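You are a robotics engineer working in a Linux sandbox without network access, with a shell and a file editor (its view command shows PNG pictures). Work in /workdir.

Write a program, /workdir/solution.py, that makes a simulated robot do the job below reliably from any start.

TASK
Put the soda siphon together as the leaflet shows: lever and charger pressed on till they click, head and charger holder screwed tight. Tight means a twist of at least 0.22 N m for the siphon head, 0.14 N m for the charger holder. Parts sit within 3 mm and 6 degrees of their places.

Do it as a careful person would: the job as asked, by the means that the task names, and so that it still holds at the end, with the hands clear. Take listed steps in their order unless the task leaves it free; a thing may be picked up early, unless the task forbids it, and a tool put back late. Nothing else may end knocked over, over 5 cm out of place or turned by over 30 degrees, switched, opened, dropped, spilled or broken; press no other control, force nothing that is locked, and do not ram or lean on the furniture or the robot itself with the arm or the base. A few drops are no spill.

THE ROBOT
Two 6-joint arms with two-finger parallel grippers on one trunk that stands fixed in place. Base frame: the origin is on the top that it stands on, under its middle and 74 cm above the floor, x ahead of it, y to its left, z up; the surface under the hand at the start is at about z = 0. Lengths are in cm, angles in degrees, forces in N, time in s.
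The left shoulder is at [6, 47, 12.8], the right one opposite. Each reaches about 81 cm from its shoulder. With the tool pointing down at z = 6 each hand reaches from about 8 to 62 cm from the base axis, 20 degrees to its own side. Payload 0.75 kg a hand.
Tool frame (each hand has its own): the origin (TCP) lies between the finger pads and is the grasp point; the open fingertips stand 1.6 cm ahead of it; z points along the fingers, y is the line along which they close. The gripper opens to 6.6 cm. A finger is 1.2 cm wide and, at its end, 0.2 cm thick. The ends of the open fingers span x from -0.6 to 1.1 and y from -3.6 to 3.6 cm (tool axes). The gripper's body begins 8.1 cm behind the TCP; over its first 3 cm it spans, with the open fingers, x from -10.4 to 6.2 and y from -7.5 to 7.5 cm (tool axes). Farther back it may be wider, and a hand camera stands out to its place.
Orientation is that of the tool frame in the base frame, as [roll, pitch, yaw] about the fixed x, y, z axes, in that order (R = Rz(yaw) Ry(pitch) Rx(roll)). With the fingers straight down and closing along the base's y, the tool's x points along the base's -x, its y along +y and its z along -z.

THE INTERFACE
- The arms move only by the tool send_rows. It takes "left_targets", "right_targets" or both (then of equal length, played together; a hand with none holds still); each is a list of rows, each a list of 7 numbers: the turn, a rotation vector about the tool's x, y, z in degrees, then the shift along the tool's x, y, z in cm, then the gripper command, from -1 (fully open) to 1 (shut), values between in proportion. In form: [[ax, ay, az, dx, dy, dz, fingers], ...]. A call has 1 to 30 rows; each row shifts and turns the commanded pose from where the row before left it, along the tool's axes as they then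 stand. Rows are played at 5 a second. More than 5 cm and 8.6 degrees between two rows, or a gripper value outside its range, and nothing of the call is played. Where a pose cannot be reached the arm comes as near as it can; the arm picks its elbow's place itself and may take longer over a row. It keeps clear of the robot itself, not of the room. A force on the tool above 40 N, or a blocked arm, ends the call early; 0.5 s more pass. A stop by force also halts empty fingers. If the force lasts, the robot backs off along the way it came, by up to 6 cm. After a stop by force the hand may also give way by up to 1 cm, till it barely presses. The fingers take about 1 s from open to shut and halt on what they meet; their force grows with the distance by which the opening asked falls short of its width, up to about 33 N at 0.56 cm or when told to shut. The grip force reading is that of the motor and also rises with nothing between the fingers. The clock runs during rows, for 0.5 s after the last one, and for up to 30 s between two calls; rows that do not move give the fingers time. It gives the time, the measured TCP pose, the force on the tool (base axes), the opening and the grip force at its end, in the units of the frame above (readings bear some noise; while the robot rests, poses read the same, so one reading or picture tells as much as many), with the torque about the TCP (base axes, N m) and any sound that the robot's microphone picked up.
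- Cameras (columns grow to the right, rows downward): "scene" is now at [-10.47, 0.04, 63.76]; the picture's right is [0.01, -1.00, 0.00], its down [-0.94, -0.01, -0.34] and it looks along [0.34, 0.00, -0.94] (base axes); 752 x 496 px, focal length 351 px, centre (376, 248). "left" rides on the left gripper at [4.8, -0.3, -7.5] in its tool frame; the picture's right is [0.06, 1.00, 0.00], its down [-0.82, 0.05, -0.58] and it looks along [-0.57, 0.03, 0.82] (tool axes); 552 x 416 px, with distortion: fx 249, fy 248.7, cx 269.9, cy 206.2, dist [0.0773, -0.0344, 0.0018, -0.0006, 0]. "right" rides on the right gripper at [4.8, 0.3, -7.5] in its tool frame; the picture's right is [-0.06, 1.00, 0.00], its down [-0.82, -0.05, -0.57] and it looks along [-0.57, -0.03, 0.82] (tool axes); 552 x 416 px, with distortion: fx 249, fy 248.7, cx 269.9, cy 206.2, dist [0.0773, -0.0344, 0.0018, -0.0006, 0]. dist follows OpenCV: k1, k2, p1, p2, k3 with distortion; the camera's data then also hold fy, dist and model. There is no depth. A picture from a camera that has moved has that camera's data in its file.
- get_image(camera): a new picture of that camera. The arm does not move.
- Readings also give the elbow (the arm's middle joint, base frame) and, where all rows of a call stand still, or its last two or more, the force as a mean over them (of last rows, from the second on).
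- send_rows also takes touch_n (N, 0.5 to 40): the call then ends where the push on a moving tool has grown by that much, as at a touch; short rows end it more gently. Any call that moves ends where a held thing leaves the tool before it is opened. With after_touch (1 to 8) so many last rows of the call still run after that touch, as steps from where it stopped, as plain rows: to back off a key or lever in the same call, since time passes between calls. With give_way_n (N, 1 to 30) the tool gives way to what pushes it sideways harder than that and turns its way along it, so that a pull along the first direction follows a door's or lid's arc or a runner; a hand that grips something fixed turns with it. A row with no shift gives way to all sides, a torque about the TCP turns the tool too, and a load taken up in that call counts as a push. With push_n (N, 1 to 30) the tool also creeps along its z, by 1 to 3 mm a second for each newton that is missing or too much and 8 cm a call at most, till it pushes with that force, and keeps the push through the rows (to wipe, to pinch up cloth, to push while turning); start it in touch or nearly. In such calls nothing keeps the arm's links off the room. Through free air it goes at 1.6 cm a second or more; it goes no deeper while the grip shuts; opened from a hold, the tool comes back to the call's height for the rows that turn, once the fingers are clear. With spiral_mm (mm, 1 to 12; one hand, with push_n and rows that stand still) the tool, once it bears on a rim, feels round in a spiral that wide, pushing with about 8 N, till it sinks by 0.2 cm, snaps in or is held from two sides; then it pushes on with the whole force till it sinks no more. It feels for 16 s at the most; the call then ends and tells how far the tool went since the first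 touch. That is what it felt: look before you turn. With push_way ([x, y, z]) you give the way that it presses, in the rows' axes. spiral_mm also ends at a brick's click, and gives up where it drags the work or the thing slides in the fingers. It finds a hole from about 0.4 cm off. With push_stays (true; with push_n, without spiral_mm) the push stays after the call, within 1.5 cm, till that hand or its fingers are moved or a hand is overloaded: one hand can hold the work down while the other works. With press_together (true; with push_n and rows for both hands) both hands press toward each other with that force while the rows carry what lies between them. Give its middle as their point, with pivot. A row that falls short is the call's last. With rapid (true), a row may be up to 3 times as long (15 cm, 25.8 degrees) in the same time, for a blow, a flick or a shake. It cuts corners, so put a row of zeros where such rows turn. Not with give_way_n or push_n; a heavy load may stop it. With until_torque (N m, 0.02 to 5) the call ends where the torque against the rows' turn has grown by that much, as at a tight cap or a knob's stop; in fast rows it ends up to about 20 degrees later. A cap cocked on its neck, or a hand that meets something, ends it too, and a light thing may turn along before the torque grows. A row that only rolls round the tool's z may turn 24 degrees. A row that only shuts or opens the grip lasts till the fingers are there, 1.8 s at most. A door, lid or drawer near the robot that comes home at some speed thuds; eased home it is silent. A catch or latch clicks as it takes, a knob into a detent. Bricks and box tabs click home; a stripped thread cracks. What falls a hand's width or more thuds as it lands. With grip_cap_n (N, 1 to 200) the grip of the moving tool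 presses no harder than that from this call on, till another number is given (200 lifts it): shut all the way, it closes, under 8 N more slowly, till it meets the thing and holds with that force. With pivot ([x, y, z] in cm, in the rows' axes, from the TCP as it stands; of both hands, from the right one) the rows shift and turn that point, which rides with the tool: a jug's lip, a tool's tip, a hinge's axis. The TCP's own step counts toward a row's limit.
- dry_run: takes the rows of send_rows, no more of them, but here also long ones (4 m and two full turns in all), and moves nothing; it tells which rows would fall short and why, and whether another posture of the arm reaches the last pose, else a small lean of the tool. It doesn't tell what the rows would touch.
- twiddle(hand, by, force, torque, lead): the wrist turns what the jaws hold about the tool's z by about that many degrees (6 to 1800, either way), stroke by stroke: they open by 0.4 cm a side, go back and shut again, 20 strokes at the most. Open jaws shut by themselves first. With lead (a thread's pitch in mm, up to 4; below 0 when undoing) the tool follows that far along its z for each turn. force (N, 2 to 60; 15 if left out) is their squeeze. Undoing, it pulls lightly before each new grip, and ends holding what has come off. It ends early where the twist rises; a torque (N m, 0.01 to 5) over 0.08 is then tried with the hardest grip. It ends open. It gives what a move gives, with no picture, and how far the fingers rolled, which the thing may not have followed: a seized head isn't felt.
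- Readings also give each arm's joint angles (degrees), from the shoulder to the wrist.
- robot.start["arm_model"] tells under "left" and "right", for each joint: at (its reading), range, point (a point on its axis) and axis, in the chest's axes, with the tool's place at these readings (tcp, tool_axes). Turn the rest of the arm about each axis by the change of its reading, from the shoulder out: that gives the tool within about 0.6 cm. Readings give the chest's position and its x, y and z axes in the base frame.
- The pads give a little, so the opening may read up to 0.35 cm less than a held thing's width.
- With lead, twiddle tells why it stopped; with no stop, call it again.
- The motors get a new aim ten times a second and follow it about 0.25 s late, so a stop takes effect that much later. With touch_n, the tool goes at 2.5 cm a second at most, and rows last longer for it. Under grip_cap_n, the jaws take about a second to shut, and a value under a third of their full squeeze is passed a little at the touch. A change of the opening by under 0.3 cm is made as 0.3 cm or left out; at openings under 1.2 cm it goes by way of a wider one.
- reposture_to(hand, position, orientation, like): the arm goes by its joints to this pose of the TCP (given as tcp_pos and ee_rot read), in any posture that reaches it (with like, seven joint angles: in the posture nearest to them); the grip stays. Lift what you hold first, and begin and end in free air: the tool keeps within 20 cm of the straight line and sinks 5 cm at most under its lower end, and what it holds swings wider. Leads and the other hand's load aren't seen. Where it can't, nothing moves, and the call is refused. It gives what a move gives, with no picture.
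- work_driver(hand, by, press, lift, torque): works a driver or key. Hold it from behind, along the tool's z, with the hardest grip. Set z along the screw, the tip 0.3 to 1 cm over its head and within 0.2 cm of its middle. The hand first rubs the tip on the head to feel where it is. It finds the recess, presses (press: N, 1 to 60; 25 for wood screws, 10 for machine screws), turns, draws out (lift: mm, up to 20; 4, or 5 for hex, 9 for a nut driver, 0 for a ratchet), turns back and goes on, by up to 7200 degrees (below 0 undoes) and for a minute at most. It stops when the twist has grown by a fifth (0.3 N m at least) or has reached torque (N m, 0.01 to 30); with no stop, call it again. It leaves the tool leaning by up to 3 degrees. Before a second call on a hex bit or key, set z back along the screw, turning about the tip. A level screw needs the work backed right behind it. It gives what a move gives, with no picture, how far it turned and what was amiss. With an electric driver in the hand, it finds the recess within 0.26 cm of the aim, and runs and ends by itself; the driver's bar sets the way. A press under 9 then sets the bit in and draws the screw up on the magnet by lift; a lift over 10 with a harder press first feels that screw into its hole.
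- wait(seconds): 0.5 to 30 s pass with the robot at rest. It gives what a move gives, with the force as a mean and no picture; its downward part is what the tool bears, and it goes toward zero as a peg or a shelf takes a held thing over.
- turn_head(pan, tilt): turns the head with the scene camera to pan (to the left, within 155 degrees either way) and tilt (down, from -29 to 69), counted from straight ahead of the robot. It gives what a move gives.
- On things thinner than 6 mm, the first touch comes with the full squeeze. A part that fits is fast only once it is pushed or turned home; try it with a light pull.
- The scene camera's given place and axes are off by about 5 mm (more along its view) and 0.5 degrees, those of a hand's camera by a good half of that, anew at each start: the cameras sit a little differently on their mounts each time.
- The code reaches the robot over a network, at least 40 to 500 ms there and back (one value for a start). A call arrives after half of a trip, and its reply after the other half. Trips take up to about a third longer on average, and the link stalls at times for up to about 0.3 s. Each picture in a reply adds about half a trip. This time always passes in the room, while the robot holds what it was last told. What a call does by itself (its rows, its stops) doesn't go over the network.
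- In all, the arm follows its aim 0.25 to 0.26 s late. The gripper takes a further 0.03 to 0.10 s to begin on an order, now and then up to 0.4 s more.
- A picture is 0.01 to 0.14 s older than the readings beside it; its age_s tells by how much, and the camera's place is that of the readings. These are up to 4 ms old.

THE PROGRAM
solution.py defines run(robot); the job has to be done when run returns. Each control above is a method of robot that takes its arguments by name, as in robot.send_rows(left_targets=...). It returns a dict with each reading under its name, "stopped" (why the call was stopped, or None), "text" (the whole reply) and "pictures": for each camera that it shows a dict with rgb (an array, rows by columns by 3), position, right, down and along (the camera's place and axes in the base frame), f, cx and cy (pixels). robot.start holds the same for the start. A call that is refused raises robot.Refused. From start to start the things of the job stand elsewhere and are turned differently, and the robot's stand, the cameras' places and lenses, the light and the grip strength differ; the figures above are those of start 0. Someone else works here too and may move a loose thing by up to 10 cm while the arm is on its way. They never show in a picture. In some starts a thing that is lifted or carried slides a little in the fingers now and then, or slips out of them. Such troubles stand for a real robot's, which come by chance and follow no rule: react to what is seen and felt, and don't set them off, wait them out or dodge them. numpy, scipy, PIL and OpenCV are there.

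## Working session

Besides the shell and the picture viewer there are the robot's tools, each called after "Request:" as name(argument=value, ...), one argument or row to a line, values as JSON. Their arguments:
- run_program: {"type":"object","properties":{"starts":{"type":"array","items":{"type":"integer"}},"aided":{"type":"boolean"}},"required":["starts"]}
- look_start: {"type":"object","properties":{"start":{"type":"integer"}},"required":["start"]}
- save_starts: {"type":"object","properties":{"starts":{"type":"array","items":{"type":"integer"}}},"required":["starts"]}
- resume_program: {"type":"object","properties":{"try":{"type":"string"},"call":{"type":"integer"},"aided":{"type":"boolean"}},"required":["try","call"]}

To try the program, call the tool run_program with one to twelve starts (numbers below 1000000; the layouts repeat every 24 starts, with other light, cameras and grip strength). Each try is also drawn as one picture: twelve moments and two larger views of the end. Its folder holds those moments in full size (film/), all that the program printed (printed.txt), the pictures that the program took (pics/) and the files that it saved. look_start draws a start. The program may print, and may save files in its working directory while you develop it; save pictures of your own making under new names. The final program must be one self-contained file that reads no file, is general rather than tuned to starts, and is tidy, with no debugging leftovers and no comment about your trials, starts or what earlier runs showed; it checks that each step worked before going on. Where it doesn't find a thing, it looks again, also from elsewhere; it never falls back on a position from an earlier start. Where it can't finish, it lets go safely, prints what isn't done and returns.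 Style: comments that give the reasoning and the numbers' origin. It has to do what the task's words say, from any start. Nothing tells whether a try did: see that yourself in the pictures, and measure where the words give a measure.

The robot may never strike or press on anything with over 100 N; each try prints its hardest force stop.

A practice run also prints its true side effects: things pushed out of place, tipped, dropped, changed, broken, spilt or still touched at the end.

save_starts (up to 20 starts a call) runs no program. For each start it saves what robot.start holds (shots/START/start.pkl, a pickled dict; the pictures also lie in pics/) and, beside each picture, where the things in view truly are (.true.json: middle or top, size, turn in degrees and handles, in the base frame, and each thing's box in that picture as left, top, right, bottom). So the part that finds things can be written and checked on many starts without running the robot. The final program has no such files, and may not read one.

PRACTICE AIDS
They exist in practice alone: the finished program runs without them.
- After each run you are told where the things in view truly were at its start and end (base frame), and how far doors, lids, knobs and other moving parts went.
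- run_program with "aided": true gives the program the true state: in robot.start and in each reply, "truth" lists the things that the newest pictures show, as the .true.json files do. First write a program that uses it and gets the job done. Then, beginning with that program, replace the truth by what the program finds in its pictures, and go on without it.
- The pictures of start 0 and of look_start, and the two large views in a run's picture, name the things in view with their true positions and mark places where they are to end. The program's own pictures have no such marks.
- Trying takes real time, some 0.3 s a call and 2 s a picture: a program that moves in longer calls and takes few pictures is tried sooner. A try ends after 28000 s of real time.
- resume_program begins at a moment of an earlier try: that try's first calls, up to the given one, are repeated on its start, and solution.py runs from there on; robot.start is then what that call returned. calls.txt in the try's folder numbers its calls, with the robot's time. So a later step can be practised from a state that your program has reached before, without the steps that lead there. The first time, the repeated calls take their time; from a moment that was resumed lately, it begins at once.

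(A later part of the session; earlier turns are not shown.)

```bash
cd /workdir; cat src/j_cell.py; sed -n 60,142p src/i_grasp.py
```

```text
# ---------------------------------------------------------------- the workplace

# Where the left hand looks from at the start (the right one mirrors it): x, y, z, azimuth, tilt, roll. The poses turn
# every joint, for the calibration, and their pictures cover the table on that side.
SURVEY = ((17, 9, 23, 60, 0, 0), (-6, 24, 23, 0, 0, 0), (8, 24, 25, -15, 35, 0), (12, 28, 24, 0, 0, 0),
          (19, 9, 23, -40, 0, 0), (15, 15, 24, -110, 30, -60), (-6, 20, 23, -90, 0, 0), (9, 20, 24, -135, 0, 0),
          (0, 24, 25, -110, 40, 120), (16, 13, 26, -60, 45, 180), (22, 30, 24, 175, 0, 0), (22, 26, 24, -90, 0, 0))
TALLEST = 16.5   # of the loose parts: the dip tube in its block
SURE = 0.3       # a part counts as seen when this share of its outline lies on edges; the right pose gives 0.5 to 0.9


class Cell:
    """The two arms, the cameras, and what is known of the things on the table."""

    def __init__(self, robot):
        self.robot, self.sounds = robot, []
        self.arms = left, right = Arm(robot, "left", self.sounds), Arm(robot, "right", self.sounds)
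        left.other, right.other = right, left
        self.things, self.wood, self.head_error = {}, {}, np.zeros(6)
        self.fitted, self.fast = [], set()   # the parts that are on the bottle, and those of them made fast
        self.missing = {}                    # things to look for, each with its last pose if it has one
        self.steadying = None                # the arm that holds the bottle still
        self.arranged, self.attempts = False, 0

    def free_arms(self):
        return [arm for arm in self.arms if not arm.load and arm is not self.steadying]

    def look(self, arm=None):
        """A new view from this arm's camera, or from the head's."""
        camera = arm.hand if arm else "scene"
        view = View(self.robot.get_image(camera=camera)["pictures"][camera], self.arms, arm)
        view.wood = self.wood.get(camera)
        view.camera = view.camera if arm else nudge(view.given, self.head_error)
        return view

    def park(self, arm, **options):
        side = SIDE[arm.hand]
        q = arm.joints(pose((27, 44 * side, 29), aimed(-20 * side, 0)), 1)
        if abs(q - arm.q).max() > 5:
            arm.travel(q, self.things, **options)

    def get_clear(self, arm, way, far):
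        """Straight along way by about far, or as much as brings the hand and what it holds into the clear."""
        lengths = np.arange(1.0, 17)
        q = arm.joints(pose(lengths[:, None] * way) @ arm.tool)
        room = np.where(((q > LOW) & (q < HIGH)).all(1), arm.clearance(np.nan_to_num(q), self.things), -99).clip(max=1.4)
        open_ = np.logical_and.accumulate(room > np.maximum.accumulate(room) - 0.5)   # not past anything else
        arm.slide(pose(lengths[(room - 0.05 * abs(lengths - far))[open_].argmax()] * way) @ arm.tool, pace=0.9)

    def let_go(self):
        """Free the hand that holds the bottle still."""
        arm, self.steadying = self.steadying, None
        if arm:
            arm.grip(OPEN)
            self.get_clear(arm, -arm.tool[:3, 2], 6)
            self.park(arm)

    def tour(self, arm):
        side, views, arm.opening = SIDE[arm.hand], [], OPEN
        for x, y, z, azimuth, tilt, roll in SURVEY:
            q = arm.joints(pose((x, side * y, z), aimed(side * azimuth, tilt, side * roll)), 1)
            if in_range(q) and arm.clearance(q[None], self.things, floor=TALLEST)[0] > 2:
                arm.travel(q, self.things, floor=TALLEST)
                views.append(self.look(arm))
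        self.park(arm, floor=TALLEST)
        return views

    def survey(self):
        """Look the table over with all three cameras, calibrate them, and find the things."""
        self.robot.turn_head(pan=0, tilt=69)
        scene = self.look()
        scene.wood = self.wood["scene"] = np.median(scene.table_colours(), 0)
        self.things["leaflet"], share = find_leaflet(scene)
        self.park(self.arms[1], floor=TALLEST)
        views = []
        for arm in self.arms:
            own = self.tour(arm)
            self.wood[arm.hand] = np.median(np.concatenate([view.table_colours() for view in own]), 0)
            for view in own:
                view.wood = self.wood[arm.hand]
            views += own
        views.append(self.look())
        calibration = Calibration(self.arms, views)
        for name in MARKS:
            self.relocate(name, views)
        calibration.ground(self.things)
        self.head_error = calibration.head
        self.things["leaflet"], share = find_leaflet(views[-1])
        for name in MARKS:
            if not (name in self.things and self.sighted(name, views) or self.relocate(name, views)):
                self.missing[name] = self.things.pop(name, None)
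        # The table is where there is wood, or where a thing stands on it.
        stood = distance([s for thing in without(self.things, "leaflet").items() for s in placed(*thing)], GRID + Z) < 2
        self.table = cv2.blur(np.maximum(ramp(agreement(views, "wood", 0), 0.1, 0.4), stood), (17, 17)) > 0.8

    def mark(self, name):
        """The part by which a thing is recognised: the bottle's neck is hidden by whatever has been put on it."""
        return (["bottle"] + self.fitted)[:5][-1] if name == "bottle" else name

    def update(self, name, T):
        """Take note of a part's pose. The bottle and the parts on it move as one."""
        siphon = ["bottle"] + self.fitted
        if name in siphon and name in self.things:
            old = self.things[name]
            step = pose(T[:3, 3] * (1, 1, 0), rot(gap(old, T)[5] * Z)) @ pose(-old[:3, 3] * (1, 1, 0))
            self.things.update({part: step @ self.things[part] for part in siphon})
        self.things[name] = T
        for part in self.fitted:
            self.things.setdefault(part, seat_of(part, self.things))

    def sighted(self, name, views, shift=0.4):
        """Whether the thing is seen about where it is thought to be; if so, its pose is made more exact."""
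        part = self.mark(name)
        T, share = on_table(part, self.things[part], views, self.things, shift)
        note("sighted", part, share, gap(self.things[part], T))
        show(views[-1], part, T, list(without(self.things, part).items()), len(views) < 5)
        if share > SURE:
            self.update(part, T)
        return share > SURE

    def confirm(self, name, views, shift=0.4):
        if not self.sighted(name, views, shift):
            self.missing[name] = self.things[name]
            raise Setback(f"the {name} is not where it was")

    def seated(self, name, last, views):
        """Whether the part, last known at that pose, is seen to rest on its seat; if so, it counts as put on."""
        step, seat = STEPS[name], seat_of(name, self.things)
        seat = pose(seat[:3, 3], rot(heading(last[:3, 0]) * Z)) if name == "head" else seat
        T, share = fit(SHAPES[name], pose(0.6 * step.rest * Z) @ seat, nearest(name, seat, views),
                       (0.12, 0.12, 0.25, 2, 2, 0.01 if name in ROUND else 5), list(without(self.things, name).items()))
        off = gap(seat, T)
        note("seated", name, share, off)
        show(views[-1], name, T, list(without(self.things, name).items()))
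        if share > SURE and off[2] < step.most and norm(off[3:5]) < 10:
            self.things[name] = nudge(seat, off * (0, 0, 1, 0, 0, 1))
            self.fitted.append(name)
        return name in self.fitted

    def lose(self, name):
        self.fitted.remove(name)
        self.missing[name] = self.things[name]

    def relocate(self, name, views):
        """Search the whole of these views for a thing on the table. Look-alikes reach a share of 0.3."""
        T, share = find(name, views, self.things)
        note("find", name, share, T is not None and T[:3, 3], T is not None and T[:3, 2])
        if share > 0.4:
            self.update(name, T)
        return share > 0.4

    def turned(self, head, views):
        """The head's pose at the turn that fits best. Its dome is round and fits at any, so all have to be tried."""
        others = without(self.things, *list(STEPS)[3:])
        fits = [on_table("head", head @ turn(yaw * Z), views, others, 0.2) for yaw in range(0, 360, 15)]
        note("turned", np.array([share for T, share in fits]))
        return fits[np.argmax([share + 0.05 * (k == 0) for k, (T, share) in enumerate(fits)])][0]

    def retrace(self, views):
        """Search these views for the bottle's flank. Half of that mirrors the table, so half the share will do."""
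        loose, old = without(self.things, "bottle", *self.fitted, *self.missing), self.things["bottle"]
        for T in search("bottle", RESTS["bottle"][0], views, loose)[:2]:
            T, share = on_table("flank", T, views, loose, 0.8)
            note("retrace", share, gap(old, T)[:3])
            if share > SURE / 2:
                self.update("bottle", nudge(old, gap(old, T) * (1, 1, 0, 0, 0, 0)))
                self.arranged &= norm(gap(old, T)[:2]) < 1
                if "head" in self.fitted:
                    self.update("head", self.turned(self.things["head"], views))
                return True
        return False

    def by_seat(self, name):
        """Whether this missing part is the next to go on, and was last known close to its seat."""
        last, due = self.missing[name], [name] == list(STEPS)[len(self.fitted):][:1]
        return due and last is not None and "bottle" in self.things and norm((last - self.things["bottle"])[:2, 3]) < 7

    def recognise(self, name, views):
        """Whether the missing thing is somewhere in these views."""
        top = self.mark(name)
        if top != name:
            if not self.retrace(views):
                return False
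            if not self.sighted(name, views) and top not in self.fast and len(self.missing) == 1:
                self.lose(top)   # the bottle is there, but not what was put on it last
            return True
        if self.by_seat(name) and self.retrace(views):   # it may be on its seat after all, and the bottle have shifted
            last = pose(seat_of(name, self.things)[:3, 3] + 0.5 * Z, rot(heading(self.missing[name][:3, 0]) * Z))
            if self.seated(name, self.turned(last, views) if name == "head" else last, views):
                return True
        return self.relocate(name, views)

    def look_round(self, spot):
        """Views of this spot from three sides."""
        arm = min(self.free_arms(), key=lambda arm: norm(spot - shoulder(arm.hand)))
        views, arm.opening = [], OPEN
        azimuth, tilt, far = np.mgrid[0:360:20, 0:41:20, 23:33:9].reshape(3, -1)
        tools = pose(spot, aimed(azimuth, tilt)) @ pose(2.5 * X - far[:, None] * Z)
        starts, costs = postures(arm, tools[:, None], self.things, 2, floor=TALLEST)
        for third in np.split(np.arange(len(tools)), 3):
            k = third[(costs + tilt / 20 + far / 10)[third].argmin()]
            if costs[k] < np.inf:
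                arm.travel(starts[k], self.things, floor=TALLEST)
                views.append(self.look(arm))
        self.park(arm, floor=TALLEST)
        return views

    def seek(self, name):
        """Look for a thing: first round its last place, then over the whole table."""
        last, views = self.missing[name], []
        for everywhere in (False, True):
            if everywhere or not self.free_arms():
                self.let_go()
            if everywhere:
                views += [view for arm in self.free_arms() for view in self.tour(arm)]
            elif last is not None:
                views += self.look_round(last[:3, 3] * (1, 1, 0) + 8 * Z * (name == "bottle" or self.by_seat(name)))
            views.append(self.look())
            if self.recognise(name, views):
                del self.missing[name]
                self.arranged &= name != "bottle"
                return
        raise Setback(f"the {name} is nowhere to be seen")

    def review(self):
        """See from the head's camera whether all things are still in their places, and look for those that are not."""
        view = self.look()
        for name in without(self.things, "leaflet", *self.fitted, *["bottle"] * bool(self.steadying)):
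            part = self.mark(name)
            T, others = self.things[part], list(without(self.things, part).items())
            if view.outline(SHAPES[part], T, others)[3].sum() > 35:
                share = fit(SHAPES[part], T, [view], (0.25, 0.25, 0.1, 0.01, 0.01, 2), others)[1]
                note("   review", part, share)
                if share < 0.4 * SURE:
                    self.missing[name] = self.things[name]
        for name in MARKS:
            if name in self.missing:
                self.seek(name)

    def free_spots(self, name):
        """Spots of the table where the part would stand free, and how much room it would have there."""
        spots = GRID[::2, ::2][self.table[::2, ::2]]
        others = without(self.things, name, *self.fitted)
        room = distance(STAND + [s for thing in others.items() for s in placed(*thing)], spots + 0.7 * Z)
        room -= norm(apply(RESTS[name][0], HULL[name])[:, :2], axis=1).max()
        return spots[room > 1.5], room[room > 1.5]


def laid_out(name, spots, step=15):
    """The part's poses at these spots of the table, turned all ways."""
    return spins(pose(spots), step) @ RESTS[name][0]


def grasps(name, T, grip, askew=(0,), phase=0):
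    """Tool poses that take the part at T, at all tilts, and a cost for each. The fingers close level and square to the
    part, or off both by the angles in askew. Each phase gives angles between those of the others."""
    across = np.cross(Z, T[:3, 2]) if grip.across is None else T[:3, :3] @ grip.across
    ways = np.arange(0.382 * phase % 1 * 15, 360, 15) if norm(across) < 0.7 else heading(across) + np.array([90, -90])
    tilts = np.arange(0.618 * phase % 1 * 7.5 - 60, 61, 7.5)
    azimuth, tilt, skew, slant = np.reshape(np.meshgrid(ways, tilts, askew, askew), (4, -1))
    point, floor = apply(T, np.array(grip.point)), T[2, 3] + grip.floor if T[2, 2] > 0.7 else 0
    dip = 0.5 * abs(np.sin(np.radians(tilt))) + (grip.width + SLACK) / 2 * abs(np.sin(np.radians(slant)))
    depth = np.minimum(grip.depth, (point[2] - floor - 0.13 - dip) / np.cos(np.radians(tilt)))   # for the lowest corner
    tools = pose(point, spin(Z, azimuth + skew) @ spin(X, slant) @ aimed(0, tilt))
    tools = tools @ pose((depth - TIP)[:, None] * Z - PAD_X * X)
    keep = depth > 0.08
    if grip is GRIPS["head"]:   # the hand may lean away from socket and spout, but not over them
        keep &= (tools[:, :3, 2] @ T[:3, :3] @ (Y - X) < 0.01) & (skew == 0) & (slant == 0)
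    return tools[keep], ((tilt / 30) ** 2 + (abs(skew) + abs(slant)) / 15)[keep]


def liking(name, loads):
    """For putting a part on: a cost for the tool's lean against its axis (positive: camera underneath). Charger and
    holder lie, so they are taken crosswise, with the camera above once they are upright."""
    lean = np.degrees(np.arctan2(-loads[:, 0, 2], -loads[:, 2, 2]))
    cost = (wrap(lean + 70 * (name in ("charger", "holder"))) / 25) ** 2
    if name in ("neck tube", "dip tube", "charger", "holder"):
        cost += 6 * (abs(lean + 33) < 18)   # the camera would look along the part, and not see its end
    return cost + 5 * (name == "dip tube") * (lean > 12)   # its end would be out of the picture


def squared(grip, load):
    """The part's pose in the tool's frame once the pads have centred and squared it. A round part's turn about its own
    axis is all one, so its y is taken along the fingers' closing."""
    if grip.across is None:
        load = load @ turn((heading(load[1, :3]) - 90) * Z)
    across, point = load[:3, :3] @ (Y if grip.across is None else grip.across), apply(load, np.array(grip.point))
    return pose(point * (1, 0, 1), rot(np.degrees(np.cross(across, Y)) * np.sign(across[1]))) @ pose(-point) @ load


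def postures(arm, ways, things, least=0.25, **options):
    """For each way (a few tool poses on a straight line): the joint angles at its start and a cost, which is
    infinite unless all of it is in reach and free. Cheap means: much room, and the joints far from their ends."""
    starts, costs = np.zeros((len(ways), 6)), np.full(len(ways), np.inf)
    for bend in (1, -1):
        q = arm.joints(ways, bend)
        k = np.nonzero(in_range(q).all(1) & (np.ptp(q, axis=1).max(1) < 60))[0]
        if len(k):
            q = q[k]
            batches = np.array_split(q.reshape(-1, 6), len(k) // 50 + 1)
            room = np.concatenate([arm.clearance(batch, things, **options) for batch in batches]).reshape(len(k), -1).min(1)
            strain = (2 * ramp(q[..., 2], 58, 28) + 2 * ramp(abs(q[..., 4]), 45, 18) + ramp(q[..., 4], 105, 120)
                      + abs(q[..., 3]) / 150 + ramp(abs(q[..., 5]), 120, 170))
            snagged = 4 * ramp(norm(q[:, -1:] - arm.snags, axis=2), 30, 5).sum(1)
            cost = 1 / np.clip(room, 0.05, 3) + strain.max(1) + 0.5 * (bend < 0) + snagged
            better = (room > least) & (cost < costs[k])
            starts[k[better]], costs[k[better]] = q[better, 0], cost[better]
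    return starts, costs


def from_behind(tools, back=BACK):
    return tools[:, None] @ pose(np.outer((-back, -back / 2, 0), Z))


def from_above(tools, high, low=0.0):
    return pose(np.outer((high, (high + low) / 2, low), Z)) @ tools[:, None]


def without(things, *names):
    return {name: T for name, T in things.items() if name not in names}


def best_apart(points, merit, count, apart):
    """The best of the points, no two of them closer than apart."""
    chosen = []
    for point in points[np.argsort(-merit)]:
        if len(chosen) < count and all(norm(point - other) > apart for other in chosen):
            chosen.append(point)
    return chosen
```

```bash
cd /workdir; cat src/e_arm.py; cat tools/lg.sh tools/pecks.sh tools/off.py tools/both.py exp/dev.py
```

```text
# ---------------------------------------------------------------- arms

OPEN = 6.6
PACE = np.array([0.2, 0.2, 0.15, 0.13, 0.13, 0.13])   # about how many rows a degree of each joint takes
COMPLIANCE = np.array([0.44, 0.43, 0.26, 0.6, 0.6, 4.0])   # degrees that a command leads for 1 N m read, as measured
LOADED = 0.62   # beyond its friction, a joint needs only this share of that lead

# What makes an arm's true pose differ from its reading, and the spread of each: zero of the six joints, shift and
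# turn of the camera on its mount, give of the joints under the arm's weight, shift and tilt of the shoulder.
ZERO, MOUNT, GIVE, FOOT = (slice(k, k + 6) for k in range(0, 24, 6))
SPREAD = np.r_[1, 0.5, 0.5, 3, 2, 3, [0.3] * 6, 0.01, 0.05, 0.1, 0.4, 0.4, 0.01, [0.2] * 3, 0.4, 0.4, 0.01]


class Setback(Exception):
    """A step did not go as planned, and may be tried again."""


def eased(count):
    t = np.arange(1, count + 1) / count
    return t - 0.6 * np.sin(2 * np.pi * t) / (2 * np.pi)


def between(a, b, t):
    """Joint angles on the way from a to b. Where the wrist stretches, its two rolls share an axis and the arm
    could not tell them apart, so they stand still there."""
    fine = np.linspace(0, 1, 60)
    free = np.cumsum(abs(a[4] + fine * (b[4] - a[4])) > 12) + 1e-6 * fine
    roll = np.interp(t, fine, (free - free[0]) / (free[-1] - free[0]))
    return a + np.stack([t, t, t, roll, t, roll], -1) * (b - a)


def in_range(q):
    """Clear of the joints' limits, of the stretched elbow and of the stretched wrist."""
    inside = (q > LOW + (5, 5, 26, 8, 4, 6)) & (q < HIGH - (5, 4, 8, 8, 6, 6))
    return inside.all(-1) & (abs(q[..., 4]) > 18)


def shortened(way, more, reach):
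    """The shortest free way through the corners of this one, the middles of its legs, and more postures. A corner costs
    two rows, and legs are checked only as needed."""
    middles = np.array([between(a, b, 0.5) for a, b in zip(way, way[1:])])
    nodes, last = list(np.r_[way, middles[in_range(middles)], more]), len(way) - 1
    cost, good = norm((np.array(nodes)[:, None] - nodes) * PACE, axis=2) + 2, {(k, k + 1) for k in range(last)}
    while True:
        before, way = dijkstra(cost.T, indices=last, return_predecessors=True)[1], [0]
        while way[-1] != last:
            way.append(before[way[-1]])
        for i, j in zip(way, way[1:]):
            if (i, j) not in good and reach(nodes[i], nodes[j]) is not nodes[j]:
                cost[i, j] = 0
                break
            good.add((i, j))
        else:
            return np.array(nodes)[way]


class Arm:
    """Joint angles are always as read; poses are always true, as far as the calibration knows."""

    def __init__(self, robot, hand, sounds):
        self.robot, self.hand, self.sounds, self.other = robot, hand, sounds, None
        self.errors = np.zeros(24)
        self.opening = OPEN
        self.load = self.grasp = None   # the held part's name and its pose in the tool's frame, and by which grip it is held
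        self.read(robot.start)
        self.mount = inv(forward(self.q, hand)) @ given_pose(robot.start["pictures"][hand])
        self.glimpses = []             # the views of that part since it last moved in the fingers, and its pose then
        self.snags = np.zeros((0, 6))  # postures that the arm was held up on its way to
        self.resume()
        self.random = np.random.default_rng(0)

    # ---- where it is

    def read(self, reply):
        axes = Rotation.from_euler("xyz", reply[self.hand + "_ee_rot"], degrees=True).as_matrix()
        self.q = refine(np.delete(reply[self.hand + "_joint angles"], 2),
                        pose(reply[self.hand + "_tcp_pos"], axes), self.hand)
        self.reply, self.width = reply, reply[self.hand + "_gripper_width"]

    def foot(self):
        place = pose(shoulder(self.hand))
        return nudge(place, self.errors[FOOT]) @ inv(place)

    def links(self, q):
        q = q + self.errors[ZERO]
        return self.foot() @ chain(q + self.errors[GIVE] * gravity(q, self.hand), self.hand)

    def camera(self, q):
        return self.links(q)[..., 6, :, :] @ nudge(self.mount, self.errors[MOUNT])

    @property
    def tool(self):
        return self.links(self.q)[6]

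    def joints(self, T, bend=None):
        q = backward(inv(self.foot()) @ T, self.hand, np.sign(self.q[4]) if bend is None else bend)
        return q - self.errors[GIVE] * gravity(q, self.hand) - self.errors[ZERO]

    def spheres(self, q=None):
        """The arm without its fingers, as balls in the base frame."""
        links = self.links(self.q if q is None else q)
        return np.concatenate([np.c_[apply(links[k], b[:, :3]), b[:, 3]]
                               for k, b in ((6, HAND), (2, FOREARM), (1, UPPER_ARM))])

    def finger_spheres(self):
        local = finger_balls(self.width)
        return np.c_[apply(self.tool, local[:, :3]), local[:, 3]][local[:, 3] > 0.3]

    def clearance(self, q, things, opening=None, load=(), near=(), floor=0.0):
        """Room around the arm at joint angles q (n, 6). The load, which is the held part unless given, is meant to
        come close to the things named in near; it and the fingers may do so with the table if that is named."""
        links = self.links(q)
        fingers = finger_balls(max(self.width, self.opening) if opening is None else opening)
        rigid = np.r_[fingers, HAND]
        centres, as_read = (np.concatenate([apply(T[:, k], b[:, :3]) for k, b in ((6, rigid), (2, FOREARM), (1, UPPER_ARM))], 1)
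                            for T in (links, chain(q, self.hand)))
        radii = np.r_[rigid[:, 3], FOREARM[:, 3], UPPER_ARM[:, 3]]
        a, b, c = len(fingers), len(rigid), len(rigid) + len(FOREARM)
        low = 2.0 * ("table" in near)
        others = np.r_[self.other.spheres(), self.other.finger_spheres()]

        def apart(p, r, p2, r2):
            square = (p ** 2).sum(-1)[..., None] + (p2 ** 2).sum(-1)[..., None, :] - 2 * p @ np.swapaxes(p2, -1, -2)
            return (np.sqrt(np.maximum(square, 0)) - r2).min(-1) - r

        room = [distance([s for thing in things.items() for s in placed(*thing)], centres) - radii,
                centres[:, :c, 2] - floor + low * (np.arange(c) < a) - radii[:c],
                np.minimum(distance(STAND[:3], centres[:, :c]), distance(SHELL, as_read[:, :c]) + 0.6) - radii[:c],
                apart(centres, radii, others[:, :3], others[:, 3]),
                apart(centres[:, :b], radii[:b], centres[:, c:], radii[c:]) + 0.5,
                apart(centres[:, a:b - 3], radii[a:b - 3], centres[:, b:c], radii[b:c]) + 2.5]
        load = self.load if load == () else load
        if load:
            points = apply(links[:, 6] @ load[1], HULL[load[0]])
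            solids = STAND + [s for thing in things.items() if thing[0] not in near for s in placed(*thing)]
            room += [distance(solids, points) - 0.1, points[..., 2] - floor + low,
                     apart(points, 0, others[:, :3], others[:, 3]), apart(points, 0, centres[:, c:], radii[c:])]
            if load[0] == "bottle":   # it is carried upright: a lean of 25 degrees counts as touching
                room.append(50 * ((links[:, 6] @ load[1])[:, 2, 2:3] - 0.906))
        return np.concatenate(room, 1).min(1)

    # ---- how it moves

    def lag(self, q, slack=0):
        """How far each joint's command must lie beyond q: by its sag under the arm's weight, and by the share slack
        (-1 to 1) of its friction's dead band. Both were measured by moving the joints to and fro."""
        load = gravity(q, self.hand)
        sag = (0, -0.2, 0.1, 0, -0.05, 0) - load * (0, 0.177, 0.11, 0.8, 0.43, 0)
        return sag + slack * ((0.12, 0.47, 0.4, 0.08, 0.19, 0.17) + abs(load) * (0, 0.098, 0, 0, 0, 0))

    def effort(self):
        """The torque that each joint's motor works against, friction and all. The force is given for the wrist."""
        axes, links = lever_arms(self.q, self.hand)
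        force = self.reply.get(self.hand + "_mean force", self.reply[self.hand + "_force"])
        return np.cross(axes, links[4, :3, 3] - links[:6, :3, 3]) @ force / 100 + axes @ self.reply[self.hand + "_torque"]

    def strain(self):
        """That effort as a lead of the command, and the most that friction alone accounts for."""
        return (0, 0.3, 0, 0, 0, 0) - COMPLIANCE * self.effort(), self.lag(self.q, 1) - self.lag(self.q)

    def felt_aim(self):
        """The arm does not tell its command, but the motors' effort shows how far off that lies."""
        lead, band = self.strain()
        return self.q + self.lag(self.q) + LOADED * lead + (1 - LOADED) * np.clip(lead, -1.3 * band, 1.3 * band)

    def resume(self):
        """Take the command from the present reading alone; readings counts those that it is known from."""
        self.aim, self.readings = self.felt_aim(), 1

    def bearing(self, way):
        """With how many N the tool pushes along way at least: what shoulder or elbow do beyond their friction."""
        levers, (lead, band) = way @ np.degrees(jacobian(self.q, self.hand)[:3]) / 100, self.strain()
        return ((lead * np.sign(levers) - band) / COMPLIANCE / np.maximum(abs(levers), 0.2))[1:3].max()

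    def rows(self, aims, longest=(8.5, 4.9)):
        out = []
        for a, b in zip([self.aim] + list(aims), aims):
            for count in range(1, 30):
                T = forward(np.linspace(a, b, count + 1), self.hand)
                steps = inv(T[:-1]) @ T[1:]
                rows = np.c_[rotvec(steps[:, :3, :3]), steps[:, :3, 3], [1 - 2 * self.opening / OPEN] * count]
                if norm(rows[:, :3], axis=1).max() < longest[0] and norm(rows[:, 3:6], axis=1).max() < longest[1]:
                    break
            out += rows.tolist()
        return out

    def play(self, aims, hold=2, free=False, **options):
        """Send the arm through these commands, and give it hold rows to come to rest. In free air (free), the
        running mean that tells where its command lies gets one more value. A stop begins that mean anew, and so does a
        stall, which shows as a command more than 1.3 cm off the felt one (otherwise they agree within 1 cm)."""
        rows = self.rows(list(aims) + [aims[-1]] * hold)
        self.aim = aims[-1]
        for k in range(0, len(rows), 30):
            reply = self.robot.send_rows(**{self.hand + "_targets": rows[k:k + 30]}, **options)
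            self.read(reply)
            self.other.read(reply)
            self.sounds += re.findall("snap|pop", reply.get("heard") or "")
            if reply["stopped"]:
                self.resume()
                if "torque" not in reply["stopped"]:
                    raise Setback(f"the {self.hand} arm was stopped: {reply['stopped']}")
                return
        if hold and norm(gap(*forward(np.array([self.aim, self.felt_aim()]), self.hand))[:3]) > 1.3:
            note("STALL", self.q)
            self.resume()
        elif free:
            self.readings = min(self.readings + 1, 5)
            self.aim = self.aim + (self.felt_aim() - self.aim) / self.readings

    def follow(self, path, **options):
        """Move through these joint angles, a row each, with the commands led by the joints' lag."""
        aims, last, sag = [], self.q, self.lag(self.q)
        slack = np.clip((self.aim - last - sag) / (self.lag(last, 1) - sag), -1, 1)
        for q in path:
            slack, last = np.clip(slack + (q - last) / 0.15, -1, 1), q
            aims.append(q + self.lag(q, slack))
        self.play(aims, **options)

    def pushing(self, force):
        """The command at which the tool pushes with this force (N, base axes) where it now is."""
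        lead = LOADED * COMPLIANCE * (force @ np.degrees(jacobian(self.q, self.hand)[:3])) / 100
        return self.q + lead + self.lag(self.q, np.clip(lead / 0.2, -1, 1))

    def push(self, force, rows=1, **options):
        self.play(np.linspace(self.aim, self.pushing(force), rows + 1)[1:], **options)

    def slide(self, *poses, pace=1.2, **options):
        """On straight lines through these poses, by about pace (cm) a row."""
        path = [self.q]
        for a, b in zip((self.tool,) + poses, poses):
            step = gap(a, b)
            t = eased(int(max(norm(step[:3]) / pace, norm(step[3:]) / 5)) + 1)[:, None]
            path += list(self.joints(pose(a[:3, 3] + t * step[:3], rot(t * step[3:]) @ a[:3, :3])))
        if not ((path > LOW) & (path < HIGH)).all() or abs(np.diff(path, axis=0)).max() > 25:
            raise Setback(f"the {self.hand} arm cannot reach along that line")
        self.follow(path[1:], **options)

    def creep(self, T, way, point=(0, 0, 0), step=0.25, force=4.0):
        """Go on along way, in which the arm has just moved, until this point of the tool is where it is at pose T, or
        something holds it back with this force; tell how far is left. The command's turn is coarse (some 0.4 degrees), so
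        only its place is changed, by small steps, each of which also takes back what the last one strayed."""
        point, behind = np.array(point, float), 0.0
        miss = apply(T, point) - apply(self.tool, point)
        while miss @ way > 0.07 and behind < np.interp(self.bearing(way) - force, (-0.01, 0, 3), (2, 0.3, 0.05)):
            ahead = min(miss @ way, step)
            shift = ahead * way + np.clip(0.8 * (miss - (miss @ way) * way), -0.2, 0.2)
            # The base joint moves the tool sideways alone, so its dead band has to be crossed on purpose.
            swing = jacobian(self.q, self.hand)[:3, 0]
            turn_ = shift @ swing / (swing @ swing)
            if abs(turn_) > 0.04:
                shift += swing * np.clip(0.1 * np.sign(turn_) - (self.aim - self.q)[0], *sorted((0, 0.2 * np.sign(turn_))))
            self.play([backward(pose(shift) @ forward(self.aim, self.hand), self.hand, np.sign(self.aim[4]))])
            before, miss = miss, apply(T, point) - apply(self.tool, point)
            behind = max(0.0, behind + max(ahead, 0.15) - (before - miss) @ way - 0.08)
            note("   creep", miss, behind, gap(self.tool, T)[3:], self.bearing(way))
        if behind >= 2:
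            self.resume()   # held up with nothing felt: the controller has not taken those steps
        return miss @ way

    def reaches(self, T, within, **options):
        """Creep along the fingers to the pose T, and tell whether it came this close; if not, T is shunned from now on."""
        arrived = self.creep(T, self.tool[:3, 2], **options) < within
        self.snags = self.snags if arrived else np.r_[self.snags, [self.joints(T)]]
        return arrived

    def approach(self, T, way, last=0.5, **options):
        """Along way to the pose T: quickly, then the last stretch (cm) with care."""
        self.slide(pose(-last * way) @ T, pace=0.8)
        return self.creep(T, way, **options)

    def route(self, goal, things, margin=2.0, **options):
        """Corners of a free way to the goal. From each end a tree of free legs grows toward postures above or behind that
        end, then toward ever wilder random ones, until the two meet."""
        ends = np.array([self.q, goal])
        least = self.clearance(ends, things, **options)

        def reach(a, b):
            """b, if the way there is free; else a posture a little short of what is in the way."""
            q = between(a, b, np.linspace(0, 1, int(2.5 * norm((b - a) * PACE)) + 3))
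            # Near its two ends the way may be as tight as the ends themselves.
            allowed = (least - 0.15 + 0.5 * np.maximum(norm((q[:, None] - ends) * PACE, axis=2) - 0.5, 0)).min(1)
            free = self.clearance(q, things, **options) > np.minimum(allowed, margin)
            return b if free.all() else q[int(0.75 * free.argmin())]

        def grow(tree, target):
            way = tree[norm(([way[-1] for way in tree] - target) * PACE, axis=1).argmin()]
            q = reach(way[-1], target)
            if q is target or in_range(q) and abs(q - way[-1]).max() > 2:
                tree.append(way + [q])
            return tree[-1][-1] is q

        if reach(self.q, goal) is goal:
            return ends
        up, back = np.array([(4, 0), (0, 5), (5, 5), (10, 0), (12, 5), (18, 0), (20, 8)]).T[:, :, None]
        near = np.stack([self.joints(pose(up * Z) @ self.links(q)[6] @ pose(-back * Z), np.sign(q[4])) for q in ends], 1)
        near, trees = near.reshape(-1, 6), ([[self.q]], [[goal]])
        for k in range(3000):
            own, other = trees[k % 2], trees[1 - k % 2]
            wide = np.array([25, 25, 30, 30, 35, 50]) * min(0.5 + k / 100, 1.6) * self.random.random()
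            target = near[k] if k < len(near) else own[self.random.integers(len(own))][-1] + wide * self.random.normal(size=6)
            if in_range(target) and grow(own, target) and grow(other, own[-1][-1]) and other[-1][-1] is own[-1][-1]:
                return shortened(np.array(trees[0][-1] + trees[1][-1][-2::-1]), near[in_range(near)], reach)
        raise Setback(f"the {self.hand} arm finds no free way")

    def travel(self, goal, things, **options):
        corners, path = self.route(goal, things, **options), []
        for a, b in zip(corners, corners[1:]):
            T = forward(between(a, b, np.linspace(0, 1, 21)), self.hand)
            steps = inv(T[:-1]) @ T[1:]
            count = 20 * max(norm(steps[:, :3, 3], axis=1).max() / 2.8, norm(rotvec(steps[:, :3, :3]), axis=1).max() / 5.3)
            path += [*between(a, b, eased(int(count) + 2)), b]
        self.follow(path, free=True)

    def grip(self, opening, **options):
        self.opening = opening
        self.play([self.aim], hold=3, **options)
#!/bin/bash
# lg.sh run first last [all]
f=/workdir/runs/$1/log.txt
if [ -n "$4" ]; then p="^$"; else p="   creep\|   twist\|   review\|SAVE\|TEXT"; fi
grep -v "^      \[" $f | awk -v a=${2:-0} -v b=${3:-99999} '$1>=a && $1<=b' | grep -v "$p" | sed 's/  */ /g; s/\[ /[/g; s/ \]/]/g; s/\b0\.\([0-9]\)/.\1/g' | cut -c1-170
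#!/bin/bash
for d in runs/$1_start*; do echo -n "${d##*start}: "; grep "lowered\|SETBACK" $d/log.txt | sed 's/neck tube/neck/; s/dip tube/dip/; s/\[ */[/g; s/  */ /g' | awk '$2=="SETBACK"{printf " !"; next} {if($3!=p) printf " | %s", substr($3,1,3); p=$3; for(i=4;i<=NF;i++) if ($i ~ /\]$/) {printf " %s", $(i+1); break}}'; echo; done | sed 's/ 0\./ ./g'
import sys;sys.path.insert(0,'/workdir/tools')
from lib import *
_n,_s=note,show
exec(open('/workdir/exp/dev.py').read());note,show=_n,_s
class Dummy: pass
def state(path): return load(Dummy(),'/workdir/runs/'+path)
class Replay:
    """gives back the recorded replies in order"""
    class Refused(Exception): pass
    def __init__(s,d,first=0):
        s.C=pickle.load(open(f'/workdir/runs/{d}/calls.pkl','rb'));s.k=first;s.start=s.C[first][2]
    def __getattr__(s,n):
        def g(**k):
            s.k+=1;assert s.C[s.k][0]==n,(s.k,n,s.C[s.k][0]);return s.C[s.k][2]
        return g
def at(job,d,k):
    """put the job's arms where they were at recorded call k, and take that picture if it is one"""
    R=Replay(d,k-1);job.robot=R
    for a in job.arms: a.robot=R;a.read([c[2] for c in R.C[:k+1] if 'left_tcp_pos' in c[2]][-1])
    if R.C[k][0]=='get_image':
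        c=R.C[k][1]['camera'];return job.look(None if c=='scene' else job.arms[c=='right'])
"""usage: both.py run:first-last ... -> view/shown.png (the marked crops whose log lines are in that range of calls)"""
import sys,pickle,cv2,numpy as np,re
out=[]
for a in sys.argv[1:]:
    run,r=a.split(':');lo,hi=int(r.split('-')[0]),int(r.split('-')[-1])
    ims=pickle.load(open(f'/workdir/runs/{run}/shown.pkl','rb'))
    if isinstance(ims[0],tuple): ks=[k for k,b in ims];ims=[b for k,b in ims]
    else:
        ks=[int(l.split()[0]) for l in open(f'/workdir/runs/{run}/log.txt') if re.match(r' *\d+ (sighted|seated|in hand)',l)]
        ks=[k for k in ks if k>56];ks=ks if len(ks)==len(ims) else ks+[9999]*len(ims)
    out+=[cv2.imdecode(b,1) for k,b in zip(ks,ims) if lo<=k<=hi]
cols=min(8,len(out));out+=[out[0]*0]*(-len(out)%cols)
cv2.imwrite('/workdir/view/shown.png',np.vstack([np.hstack(out[i:i+cols]) for i in range(0,len(out),cols)]))


import pickle, os, traceback
np.set_printoptions(precision=2, suppress=True, linewidth=200)
LOG, SHOWN, REC = [], [], []


def note(*a):
    with open("log.txt", "a") as f:
        f.write(f"{len(REC[0].calls) + REC[0].base - 1 if REC else 0:3d} " + " ".join(f"{x:.2f}" if isinstance(x, float) else str(x) for x in a) + "\n")


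def show(view, name, T, things=(), wanted=True, sz=200):
    if not wanted: return
    shape = SHAPES[name]
    held, view.held = view.held, [h for h in view.held if h[0] is not shape]
    P, u, n, l, p = view.outline(shape, T, things)
    view.held = held
    H, W = view.rgb.shape[:2]
    w = u if len(u) > 5 and name != "bottle" else view.project(apply(T, shape.mid[shape.mid[:, 2] > shape.mid[:, 2].max() - 3]))
    lo, hi = np.clip(w.min(0), 0, [W, H]), np.clip(w.max(0), 0, [W, H])
    c, k = (lo + hi) / 2, sz / ((hi - lo).max() * 1.3 + 30)
    A = np.array([[k, 0, sz / 2 - k * c[0]], [0, k, sz / 2 - k * c[1]]])
    im = cv2.warpAffine(view.rgb[..., ::-1], A, (sz, sz), flags=cv2.INTER_CUBIC)
    if len(u):
        off, sure = view.edges(u, n, p, 1.5)
        for q, g in zip(u @ A[:, :2].T + A[:, 2], sure * ramp(abs(off), 1.6, .6)):
            cv2.circle(im, tuple((q * 16).astype(int)), 12, (0, 255, 0) if g > .4 else (255, 0, 255), -1, cv2.LINE_AA, 4)
    label = f"{len(REC[0].calls) + REC[0].base - 1 if REC else 0} {name}"
    cv2.putText(im, label, (3, 13), 0, 0.45, (0, 0, 0), 3); cv2.putText(im, label, (3, 13), 0, 0.45, (0, 255, 255), 1)
    SHOWN.append((int(label.split()[0]), cv2.imencode('.jpg', im)[1]))


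class Rec:
    def __init__(s, robot):
        s._r = robot; s.start = robot.start; s.Refused = robot.Refused; s.calls = [0]; s.base = 0; REC[:] = [s]
        s.f = open('stream.pkl', 'wb'); pickle.dump(('start', {}, robot.start), s.f)

    def __getattr__(s, n):
        f = getattr(s._r, n)
        def g(**k):
            r = f(**k); s.calls.append(0); pickle.dump((n, k, r), s.f)
            odd = [l for l in r.get("text", "").split("\n") if l and not l.startswith(("time", "left", "right", "chest", "head pan", "picture"))]
            if odd and n != "get_image":
                note("TEXT", odd, [k for k in r if not k.startswith(("time", "left", "right", "chest", "head pan", "picture", "text", "stopped"))])
            return r
        return g

    def dump(s):
        s.f.close()
        with open('stream.pkl', 'rb') as f:
            pickle.dump([pickle.load(f) for _ in s.calls], open('calls.pkl', 'wb'))
        os.remove('stream.pkl')
        pickle.dump(SHOWN, open('shown.pkl', 'wb'))


def save(job, tag):
    n = len(REC[0].calls) + REC[0].base - 1
    note("SAVE", tag)
    state = {k: v for k, v in job.__dict__.items() if k not in ("robot", "arms")}
    state = {k: ("ARM", v.hand) if isinstance(v, Arm) else v for k, v in state.items()}
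    pickle.dump((n, state, [{k: tuple(v) if isinstance(v, Grip) else [a.load[1]] * bool(v) if k == "glimpses" and a.load else [] if k == "glimpses" else v for k, v in a.__dict__.items() if k not in ("robot", "other")} for a in job.arms]), open(f"state_{tag}.pkl", "wb"))


def load(robot, path, call=None):
    n, state, arms = pickle.load(open(path, "rb"))
    job = Job.__new__(Job)
    job.robot, job.arms = robot, tuple(Arm.__new__(Arm) for _ in arms)
    for a, d, o in zip(job.arms, arms, job.arms[::-1]):
        a.__dict__.update({'readings': 1, 'snags': np.zeros((0, 6)), 'glimpses': [d['load'][1]] if d['load'] else [], **d}, robot=robot, other=o)
        a.grasp = a.grasp and Grip(*a.grasp)
    for a in job.arms: a.sounds = state.get("sounds", [])
    job.__dict__.update({k: job.arms[v[1] == "right"] if isinstance(v, tuple) and len(v) == 2 and isinstance(v[0], str) and v[0] == "ARM" else v for k, v in state.items()})
    robot.base = call or n
    if call:
        for a in job.arms:
            a.read(robot.start)
            a.aim, a.readings = a.felt_aim(), 1
    return job


main = run


def run(robot):
    robot = Rec(robot)
    try:
        main(robot)
    except Exception:
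        note(traceback.format_exc())
        print(traceback.format_exc()[-400:])
    finally:
        robot.dump()
```

```bash
cd /workdir; grep -n "SETBACK\|STEP" runs/039_start50/log.txt | head -30; tools/pecks.sh 039
```

```text
29: 55 STEP place neck tube 111.20
98:115 STEP place dip tube 268.30
127:148 SETBACK the left arm was stopped: stopped in row 8 (left hand): the force on the tool passed its limit at 40 N (the readings are from after the stop); the commanded pose is now the measured one
139:152 STEP place dip tube 327.40
175:175 SETBACK the dip tube is not seen on its seat
193:186 STEP place dip tube 395.70
256:223 STEP place gasket 465.80
313:257 STEP place head 521.90
333:259 SETBACK the head is not where it was
348:270 STEP place head 572.40
416:310 STEP screw head 636.90
624:436 STEP place lever 923.60
725:498 STEP press lever 1026.60
779:529 STEP place charger 1084.30
839:567 STEP press charger 1156.20
877:588 STEP place holder 1193.20
953:637 STEP screw holder 1290.20
28:  | nec 3.87 .69 | dip 13.00 .19 | gas .13 | hea .48 ! | lev .92 .94 1.01 1.04 1.01 1.02 .23 | cha .66 | hol 5.56 .58
30:  | nec 3.68 .58 | dip 13.03 .11 ! | gas .16 | hea .76 | lev .18 | cha 1.00 | hol 5.40 .77
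48:  | nec 4.18 .67 | dip 13.06 .13 | gas .24 | hea .71 | lev .92 .92 .90 .92 .90 .90 .92 .13 | cha 1.09 | hol 5.61 .77
50:  | nec 3.94 .65 | dip 13.22 ! 13.03 .47 ! 12.90 .21 | gas .25 ! | hea .63 | lev .94 .85 .95 .92 .92 .19 | cha .98 | hol 5.62 .73
58:  | nec 3.87 .57 | dip 13.12 .16 | gas .27 | hea .76 | lev .70 .12 | cha 1.40 .89 | hol 5.62 .84
59:  | nec 3.82 .64 | dip 13.12 .12 | gas .22 | hea 2.37 .75 | lev .44 ! .13 ! ! ! ! !
60:  | nec 3.61 .68 | dip 13.71 13.12 .35 | gas .25 | hea .72 | lev .19 ! | cha 1.02 | hol 5.60 .72
61:  | nec 3.61 .60 | dip 13.00 -0.05 | gas .15 | hea .78 | lev .13 | cha .90 | hol 5.58 .73 ! ! ! ! ! ! !
62:  | nec 3.44 .36 | dip 13.75 13.03 .29 | gas .54 1.48 .17 | hea .68 | lev .84 .92 .81 .92 .86 .91 .91 .89 .88 .92 .90 .89 .09 | cha .84 | hol 5.57 .62
63:  | nec 3.87 .68 | dip 12.99 .14 | gas .03 | hea .52 | lev .91 .13 | cha .98 | hol 5.47 .73
```

```bash
cd /workdir; tools/lg.sh 039_start50 115 222 all | cut -c1-160
```

```text
115 review block .95
115 review dip tube .67
115 review head .76
115 review holder .90
115 review charger .66
115 review lever .70
115 review gasket .80
115 review neck tube .77
115 SAVE 10_0
115 STEP place dip tube 268.30
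115 take dip tube 2.16 left [59.75 -32.86 123.97 12.92 87.19 103.65] [.26 0. -.97] (0, 0, 14.7)
117 sighted dip tube .48 [.01 .01 -.09 -0. 0. 0.]
119 sighted dip tube .54 [-.02 .01 -.02 0. -0. 0.]
119 sighted dip tube .54 [.01 -0. -.02 0. -0. 0.]
121 creep [-.11 -.17 -.58] .00 [-.26 -.08 .05] 1.08
122 creep [-.09 -.09 -.35] .00 [-.25 -.12 .02] .95
123 creep [.02 .05 -.16] .00 [-.1 -.1 .09] 1.06
124 creep [.03 .12 -.14] .03 [.08 -.18 -.03] 4.19
125 creep [-.01 .14 -.12] .09 [.25 -.3 -.06] 9.96
126 grip dip tube .86 19.40
128 in hand dip tube .65 .67 .72 [-.52 .13 -.08 -.24 -2.59 -.08] [-.46 -.01 -.16 .06 -2. .03]
130 in hand dip tube .73 .66 .69 [-.27 -.01 -.09 .06 -1.18 .02] [-.23 0. -.1 0. -1.03 .01]
130 vantages [[2.5, 2.5, -2.5], [2.5, -2.5, -2.5]] [100.73 99.65]
132 in hand dip tube .82 .81 .81 [-.06 -.03 -.03 .1 -.28 .04] [-.08 -.04 -.03 .15 -.35 .05]
134 in hand dip tube .78 .60 .59 [-.02 -.01 -.01 .03 -.1 .01] [-.16 .01 -.06 -.04 -.7 -.01]
135 sighted neck tube .68 [.03 -.01 .01 0. 0. 0.]
138 creep [0. -.01 -1.] .06 [.23 -.03 .29] -1.53
139 creep [-0. .03 -.73] .00 [.18 -.08 .21] -.82
140 creep [-.08 -.02 -.38] .00 [.07 -.12 .22] -.95
141 creep [-.1 .07 -.18] .00 [.2 -.12 .05] -.66
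142 creep [-.09 .05 -.17] .09 [.52 -.05 -.04] .45
143 creep [-.05 -.03 -.18] .19 [.72 -0. -.06] 1.60
144 creep [-.04 -.04 -.17] .28 [.97 .07 -.07] 2.58
145 creep [-.02 -.04 -.17] .37 [1.08 .1 -.1] 2.99
146 creep [-.02 .01 -.17] .46 [1.29 .14 -.17] 4.42
146 lowered dip tube [0. 0. 0.] 13.22 [.02 -.01 13.22 -1.29 -.14 .17]
147 in hand dip tube .76 .65 .68 [-.01 -0. -.02 0. -.06 0.] [-.14 -.01 -.09 .03 -.71 .01]
148 TEXT ['stops so far: 1, the hardest at 40 N', 'stopped in row 8 (left hand): the force on the tool passed its limit at 40 N (the readings are from after the
148 SETBACK the left arm was stopped: stopped in row 8 (left hand): the force on the tool passed its limit at 40 N (the readings are from after the stop); the c
149 TEXT ['stops so far: 1, the hardest at 40 N'] ['stops so far']
150 TEXT ['stops so far: 1, the hardest at 40 N'] ['stops so far']
151 TEXT ['stops so far: 1, the hardest at 40 N'] ['stops so far']
152 review block .95
152 review head .78
152 review holder .90
152 review charger .65
152 review lever .70
152 review gasket .80
152 review neck tube .76
152 SAVE 10_1
152 STEP place dip tube 327.40
153 TEXT ['stops so far: 1, the hardest at 40 N'] ['stops so far']
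154 in hand dip tube .57 .00 .46 [.04 .02 .01 -.06 .17 -.02] [-1.41 -0. -.43 .01 -7.04 0.]
154 vantages [[2.5, 2.5, -2.5], [5.0, -2.5, -5.0]] [98.56 92.31]
155 TEXT ['stops so far: 1, the hardest at 40 N'] ['stops so far']
156 in hand dip tube .32 .02 .48 [.17 .06 -.04 -.16 .52 -.06] [-1.84 -.03 -.52 .09 -8.75 .03]
157 TEXT ['stops so far: 1, the hardest at 40 N'] ['stops so far']
158 in hand dip tube .48 .59 .69 [1.65 0. .6 -.06 6.59 -.01] [3.32 -.12 -.08 .38 13.3 -.03]
159 TEXT ['stops so far: 1, the hardest at 40 N'] ['stops so far']
159 sighted neck tube .73 [-.03 -.03 -.12 0. -0. -0.]
160 TEXT ['stops so far: 1, the hardest at 40 N'] ['stops so far']
161 TEXT ['stops so far: 1, the hardest at 40 N'] ['stops so far']
162 TEXT ['stops so far: 1, the hardest at 40 N'] ['stops so far']
162 creep [.07 .05 -1.] .12 [.12 -.08 .34] -1.09
163 TEXT ['stops so far: 1, the hardest at 40 N'] ['stops so far']
163 creep [.06 .02 -.58] .00 [-.06 -.12 .37] -1.57
164 TEXT ['stops so far: 1, the hardest at 40 N'] ['stops so far']
164 creep [-.05 -.05 -.38] .00 [-.06 -.12 .32] -1.33
165 TEXT ['stops so far: 1, the hardest at 40 N'] ['stops so far']
165 creep [-.07 .01 -.08] .00 [-.05 -.14 .2] -1.16
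166 TEXT ['stops so far: 1, the hardest at 40 N'] ['stops so far']
166 creep [-.05 -.02 .02] .00 [-.08 -.15 .18] -1.25
166 lowered dip tube [0. 0. 0.] 13.03 [.05 .02 13.03 .08 .15 -.18]
167 in hand dip tube .68 .63 .60 [-.04 .02 .01 -.08 -.15 -.02] [2.85 -.08 -0. .33 11.45 .03]
168 TEXT ['stops so far: 1, the hardest at 40 N'] ['stops so far']
169 TEXT ['stops so far: 1, the hardest at 40 N'] ['stops so far']
169 creep [.22 -.01 -.37] .00 [.01 -.31 .34] .84
170 TEXT ['stops so far: 1, the hardest at 40 N'] ['stops so far']
170 creep [.09 .11 -.37] .17 [.39 -.3 .27] 3.89
171 TEXT ['stops so far: 1, the hardest at 40 N'] ['stops so far']
171 creep [.15 .3 -.31] .28 [.91 -.51 .34] 10.03
171 lowered dip tube [0. 0. 0.] .47 [-.27 -.51 .47 -.91 .51 -.34]
172 TEXT ['stops so far: 1, the hardest at 40 N'] ['stops so far']
173 TEXT ['heard: thud', 'stops so far: 1, the hardest at 40 N'] ['heard', 'stops so far']
174 TEXT ['stops so far: 1, the hardest at 40 N'] ['stops so far']
175 seated dip tube .14 [-.05 .02 .15 -1.57 -3.61 0.]
175 SETBACK the dip tube is not seen on its seat
176 TEXT ['stops so far: 1, the hardest at 40 N'] ['stops so far']
177 review block .95
177 review head .77
177 review holder .90
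177 review charger .65
177 review lever .68
177 review gasket .80
177 review dip tube .05
178 TEXT ['stops so far: 1, the hardest at 40 N'] ['stops so far']
180 TEXT ['stops so far: 1, the hardest at 40 N'] ['stops so far']
181 TEXT ['stops so far: 1, the hardest at 40 N'] ['stops so far']
183 TEXT ['stops so far: 1, the hardest at 40 N'] ['stops so far']
185 TEXT ['stops so far: 1, the hardest at 40 N'] ['stops so far']
186 retrace .47 [.01 .05 .01]
186 seated dip tube .22 [-.05 -.02 -.37 .81 -3.25 -0.]
186 find dip tube .78 [21.2 -7.9 .43] [.16 -.98 .07]
186 SAVE 10_2
186 STEP place dip tube 395.70
186 take dip tube 7.86 right [30.77 -11.48 142.13 40.9 46.01 -94.2] [.81 0. -.59] (0, 0, 14.7)
187 TEXT ['stops so far: 1, the hardest at 40 N'] ['stops so far']
188 sighted dip tube .53 [-.05 -.19 -.04 -0. -0. .05]
189 TEXT ['stops so far: 1, the hardest at 40 N'] ['stops so far']
190 sighted dip tube .48 [.03 -.11 .02 -0. -0. -.06]
190 sighted dip tube .49 [.01 -.09 .03 -0. -0. .01]
191 TEXT ['stops so far: 1, the hardest at 40 N'] ['stops so far']
192 TEXT ['stops so far: 1, the hardest at 40 N'] ['stops so far']
192 creep [.13 .42 -.46] .00 [.16 -.21 -.39] .89
193 TEXT ['stops so far: 1, the hardest at 40 N'] ['stops so far']
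193 creep [.21 .32 -.16] .00 [.31 -.48 -.37] .93
194 TEXT ['stops so far: 1, the hardest at 40 N'] ['stops so far']
194 creep [.2 .16 .07] .00 [.39 -.6 -.34] 1.00
195 TEXT ['stops so far: 1, the hardest at 40 N'] ['stops so far']
195 grip dip tube .86 23.80
196 TEXT ['stops so far: 1, the hardest at 40 N'] ['stops so far']
197 in hand dip tube .60 .60 .60 [.02 -.04 .01 .03 .06 .07] [-0. .01 0. -.04 -.02 -.05]
198 TEXT ['stops so far: 1, the hardest at 40 N'] ['stops so far']
199 TEXT ['stops so far: 1, the hardest at 40 N'] ['stops so far']
200 in hand dip tube .60 .53 .56 [-.02 0. -.03 .02 -.12 .03] [-.13 .01 -.13 -0. -.74 -0.]
200 vantages [[-2.5, 2.5, .0], [7.5, -5.0, -5.0]] [17.93 7.69]
201 TEXT ['stops so far: 1, the hardest at 40 N'] ['stops so far']
202 in hand dip tube .67 .73 .72 [.02 .01 -0. -.03 .09 -.01] [.01 .01 .01 -.03 .08 -.01]
203 TEXT ['stops so far: 1, the hardest at 40 N'] ['stops so far']
204 in hand dip tube .69 .69 .70 [-.01 0. .01 -.01 0. 0.] [.05 .01 -.02 -.04 .16 -.02]
205 TEXT ['stops so far: 1, the hardest at 40 N'] ['stops so far']
205 sighted neck tube .53 [-.05 -.1 0. 0. -0. 0.]
206 TEXT ['stops so far: 1, the hardest at 40 N'] ['stops so far']
207 TEXT ['stops so far: 1, the hardest at 40 N'] ['stops so far']
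208 TEXT ['stops so far: 1, the hardest at 40 N'] ['stops so far']
208 creep [.06 .03 -.98] .13 [.01 .03 -.24] -1.00
209 TEXT ['stops so far: 1, the hardest at 40 N'] ['stops so far']
209 creep [.07 .03 -.73] .05 [.05 .01 -.21] -.96
210 TEXT ['stops so far: 1, the hardest at 40 N'] ['stops so far']
210 creep [.01 -.02 -.68] .17 [-.16 .07 -.23] -.72
211 TEXT ['stops so far: 1, the hardest at 40 N'] ['stops so far']
211 creep [.01 .05 -.19] .00 [.08 -.02 -.2] -1.14
212 TEXT ['stops so far: 1, the hardest at 40 N'] ['stops so far']
212 creep [-.04 -.01 -.19] .11 [-.06 .03 -.08] -1.30
213 TEXT ['stops so far: 1, the hardest at 40 N'] ['stops so far']
213 creep [.01 -.05 .15] .00 [-.23 .1 -.34] -1.05
213 lowered dip tube [0. 0. 0.] 12.90 [-.01 .05 12.9 .23 -.1 .34]
214 in hand dip tube .68 .55 .51 [.01 0. -.02 0. .01 0.] [.01 -.01 .02 .02 .08 .05]
215 TEXT ['stops so far: 1, the hardest at 40 N'] ['stops so far']
216 TEXT ['stops so far: 1, the hardest at 40 N'] ['stops so far']
216 creep [-.06 -.02 -.32] .00 [-.21 .12 .18] -.05
217 TEXT ['stops so far: 1, the hardest at 40 N'] ['stops so far']
217 creep [.01 0. -.06] .00 [-.21 .16 .23] .07
217 lowered dip tube [0. 0. 0.] .21 [.02 .04 .21 .21 -.16 -.23]
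218 TEXT ['stops so far: 1, the hardest at 40 N'] ['stops so far']
219 TEXT ['stops so far: 1, the hardest at 40 N'] ['stops so far']
220 TEXT ['stops so far: 1, the hardest at 40 N'] ['stops so far']
221 seated dip tube .55 [-.02 .03 -.04 .11 .04 -0.]
222 TEXT ['stops so far: 1, the hardest at 40 N'] ['stops so far']
```

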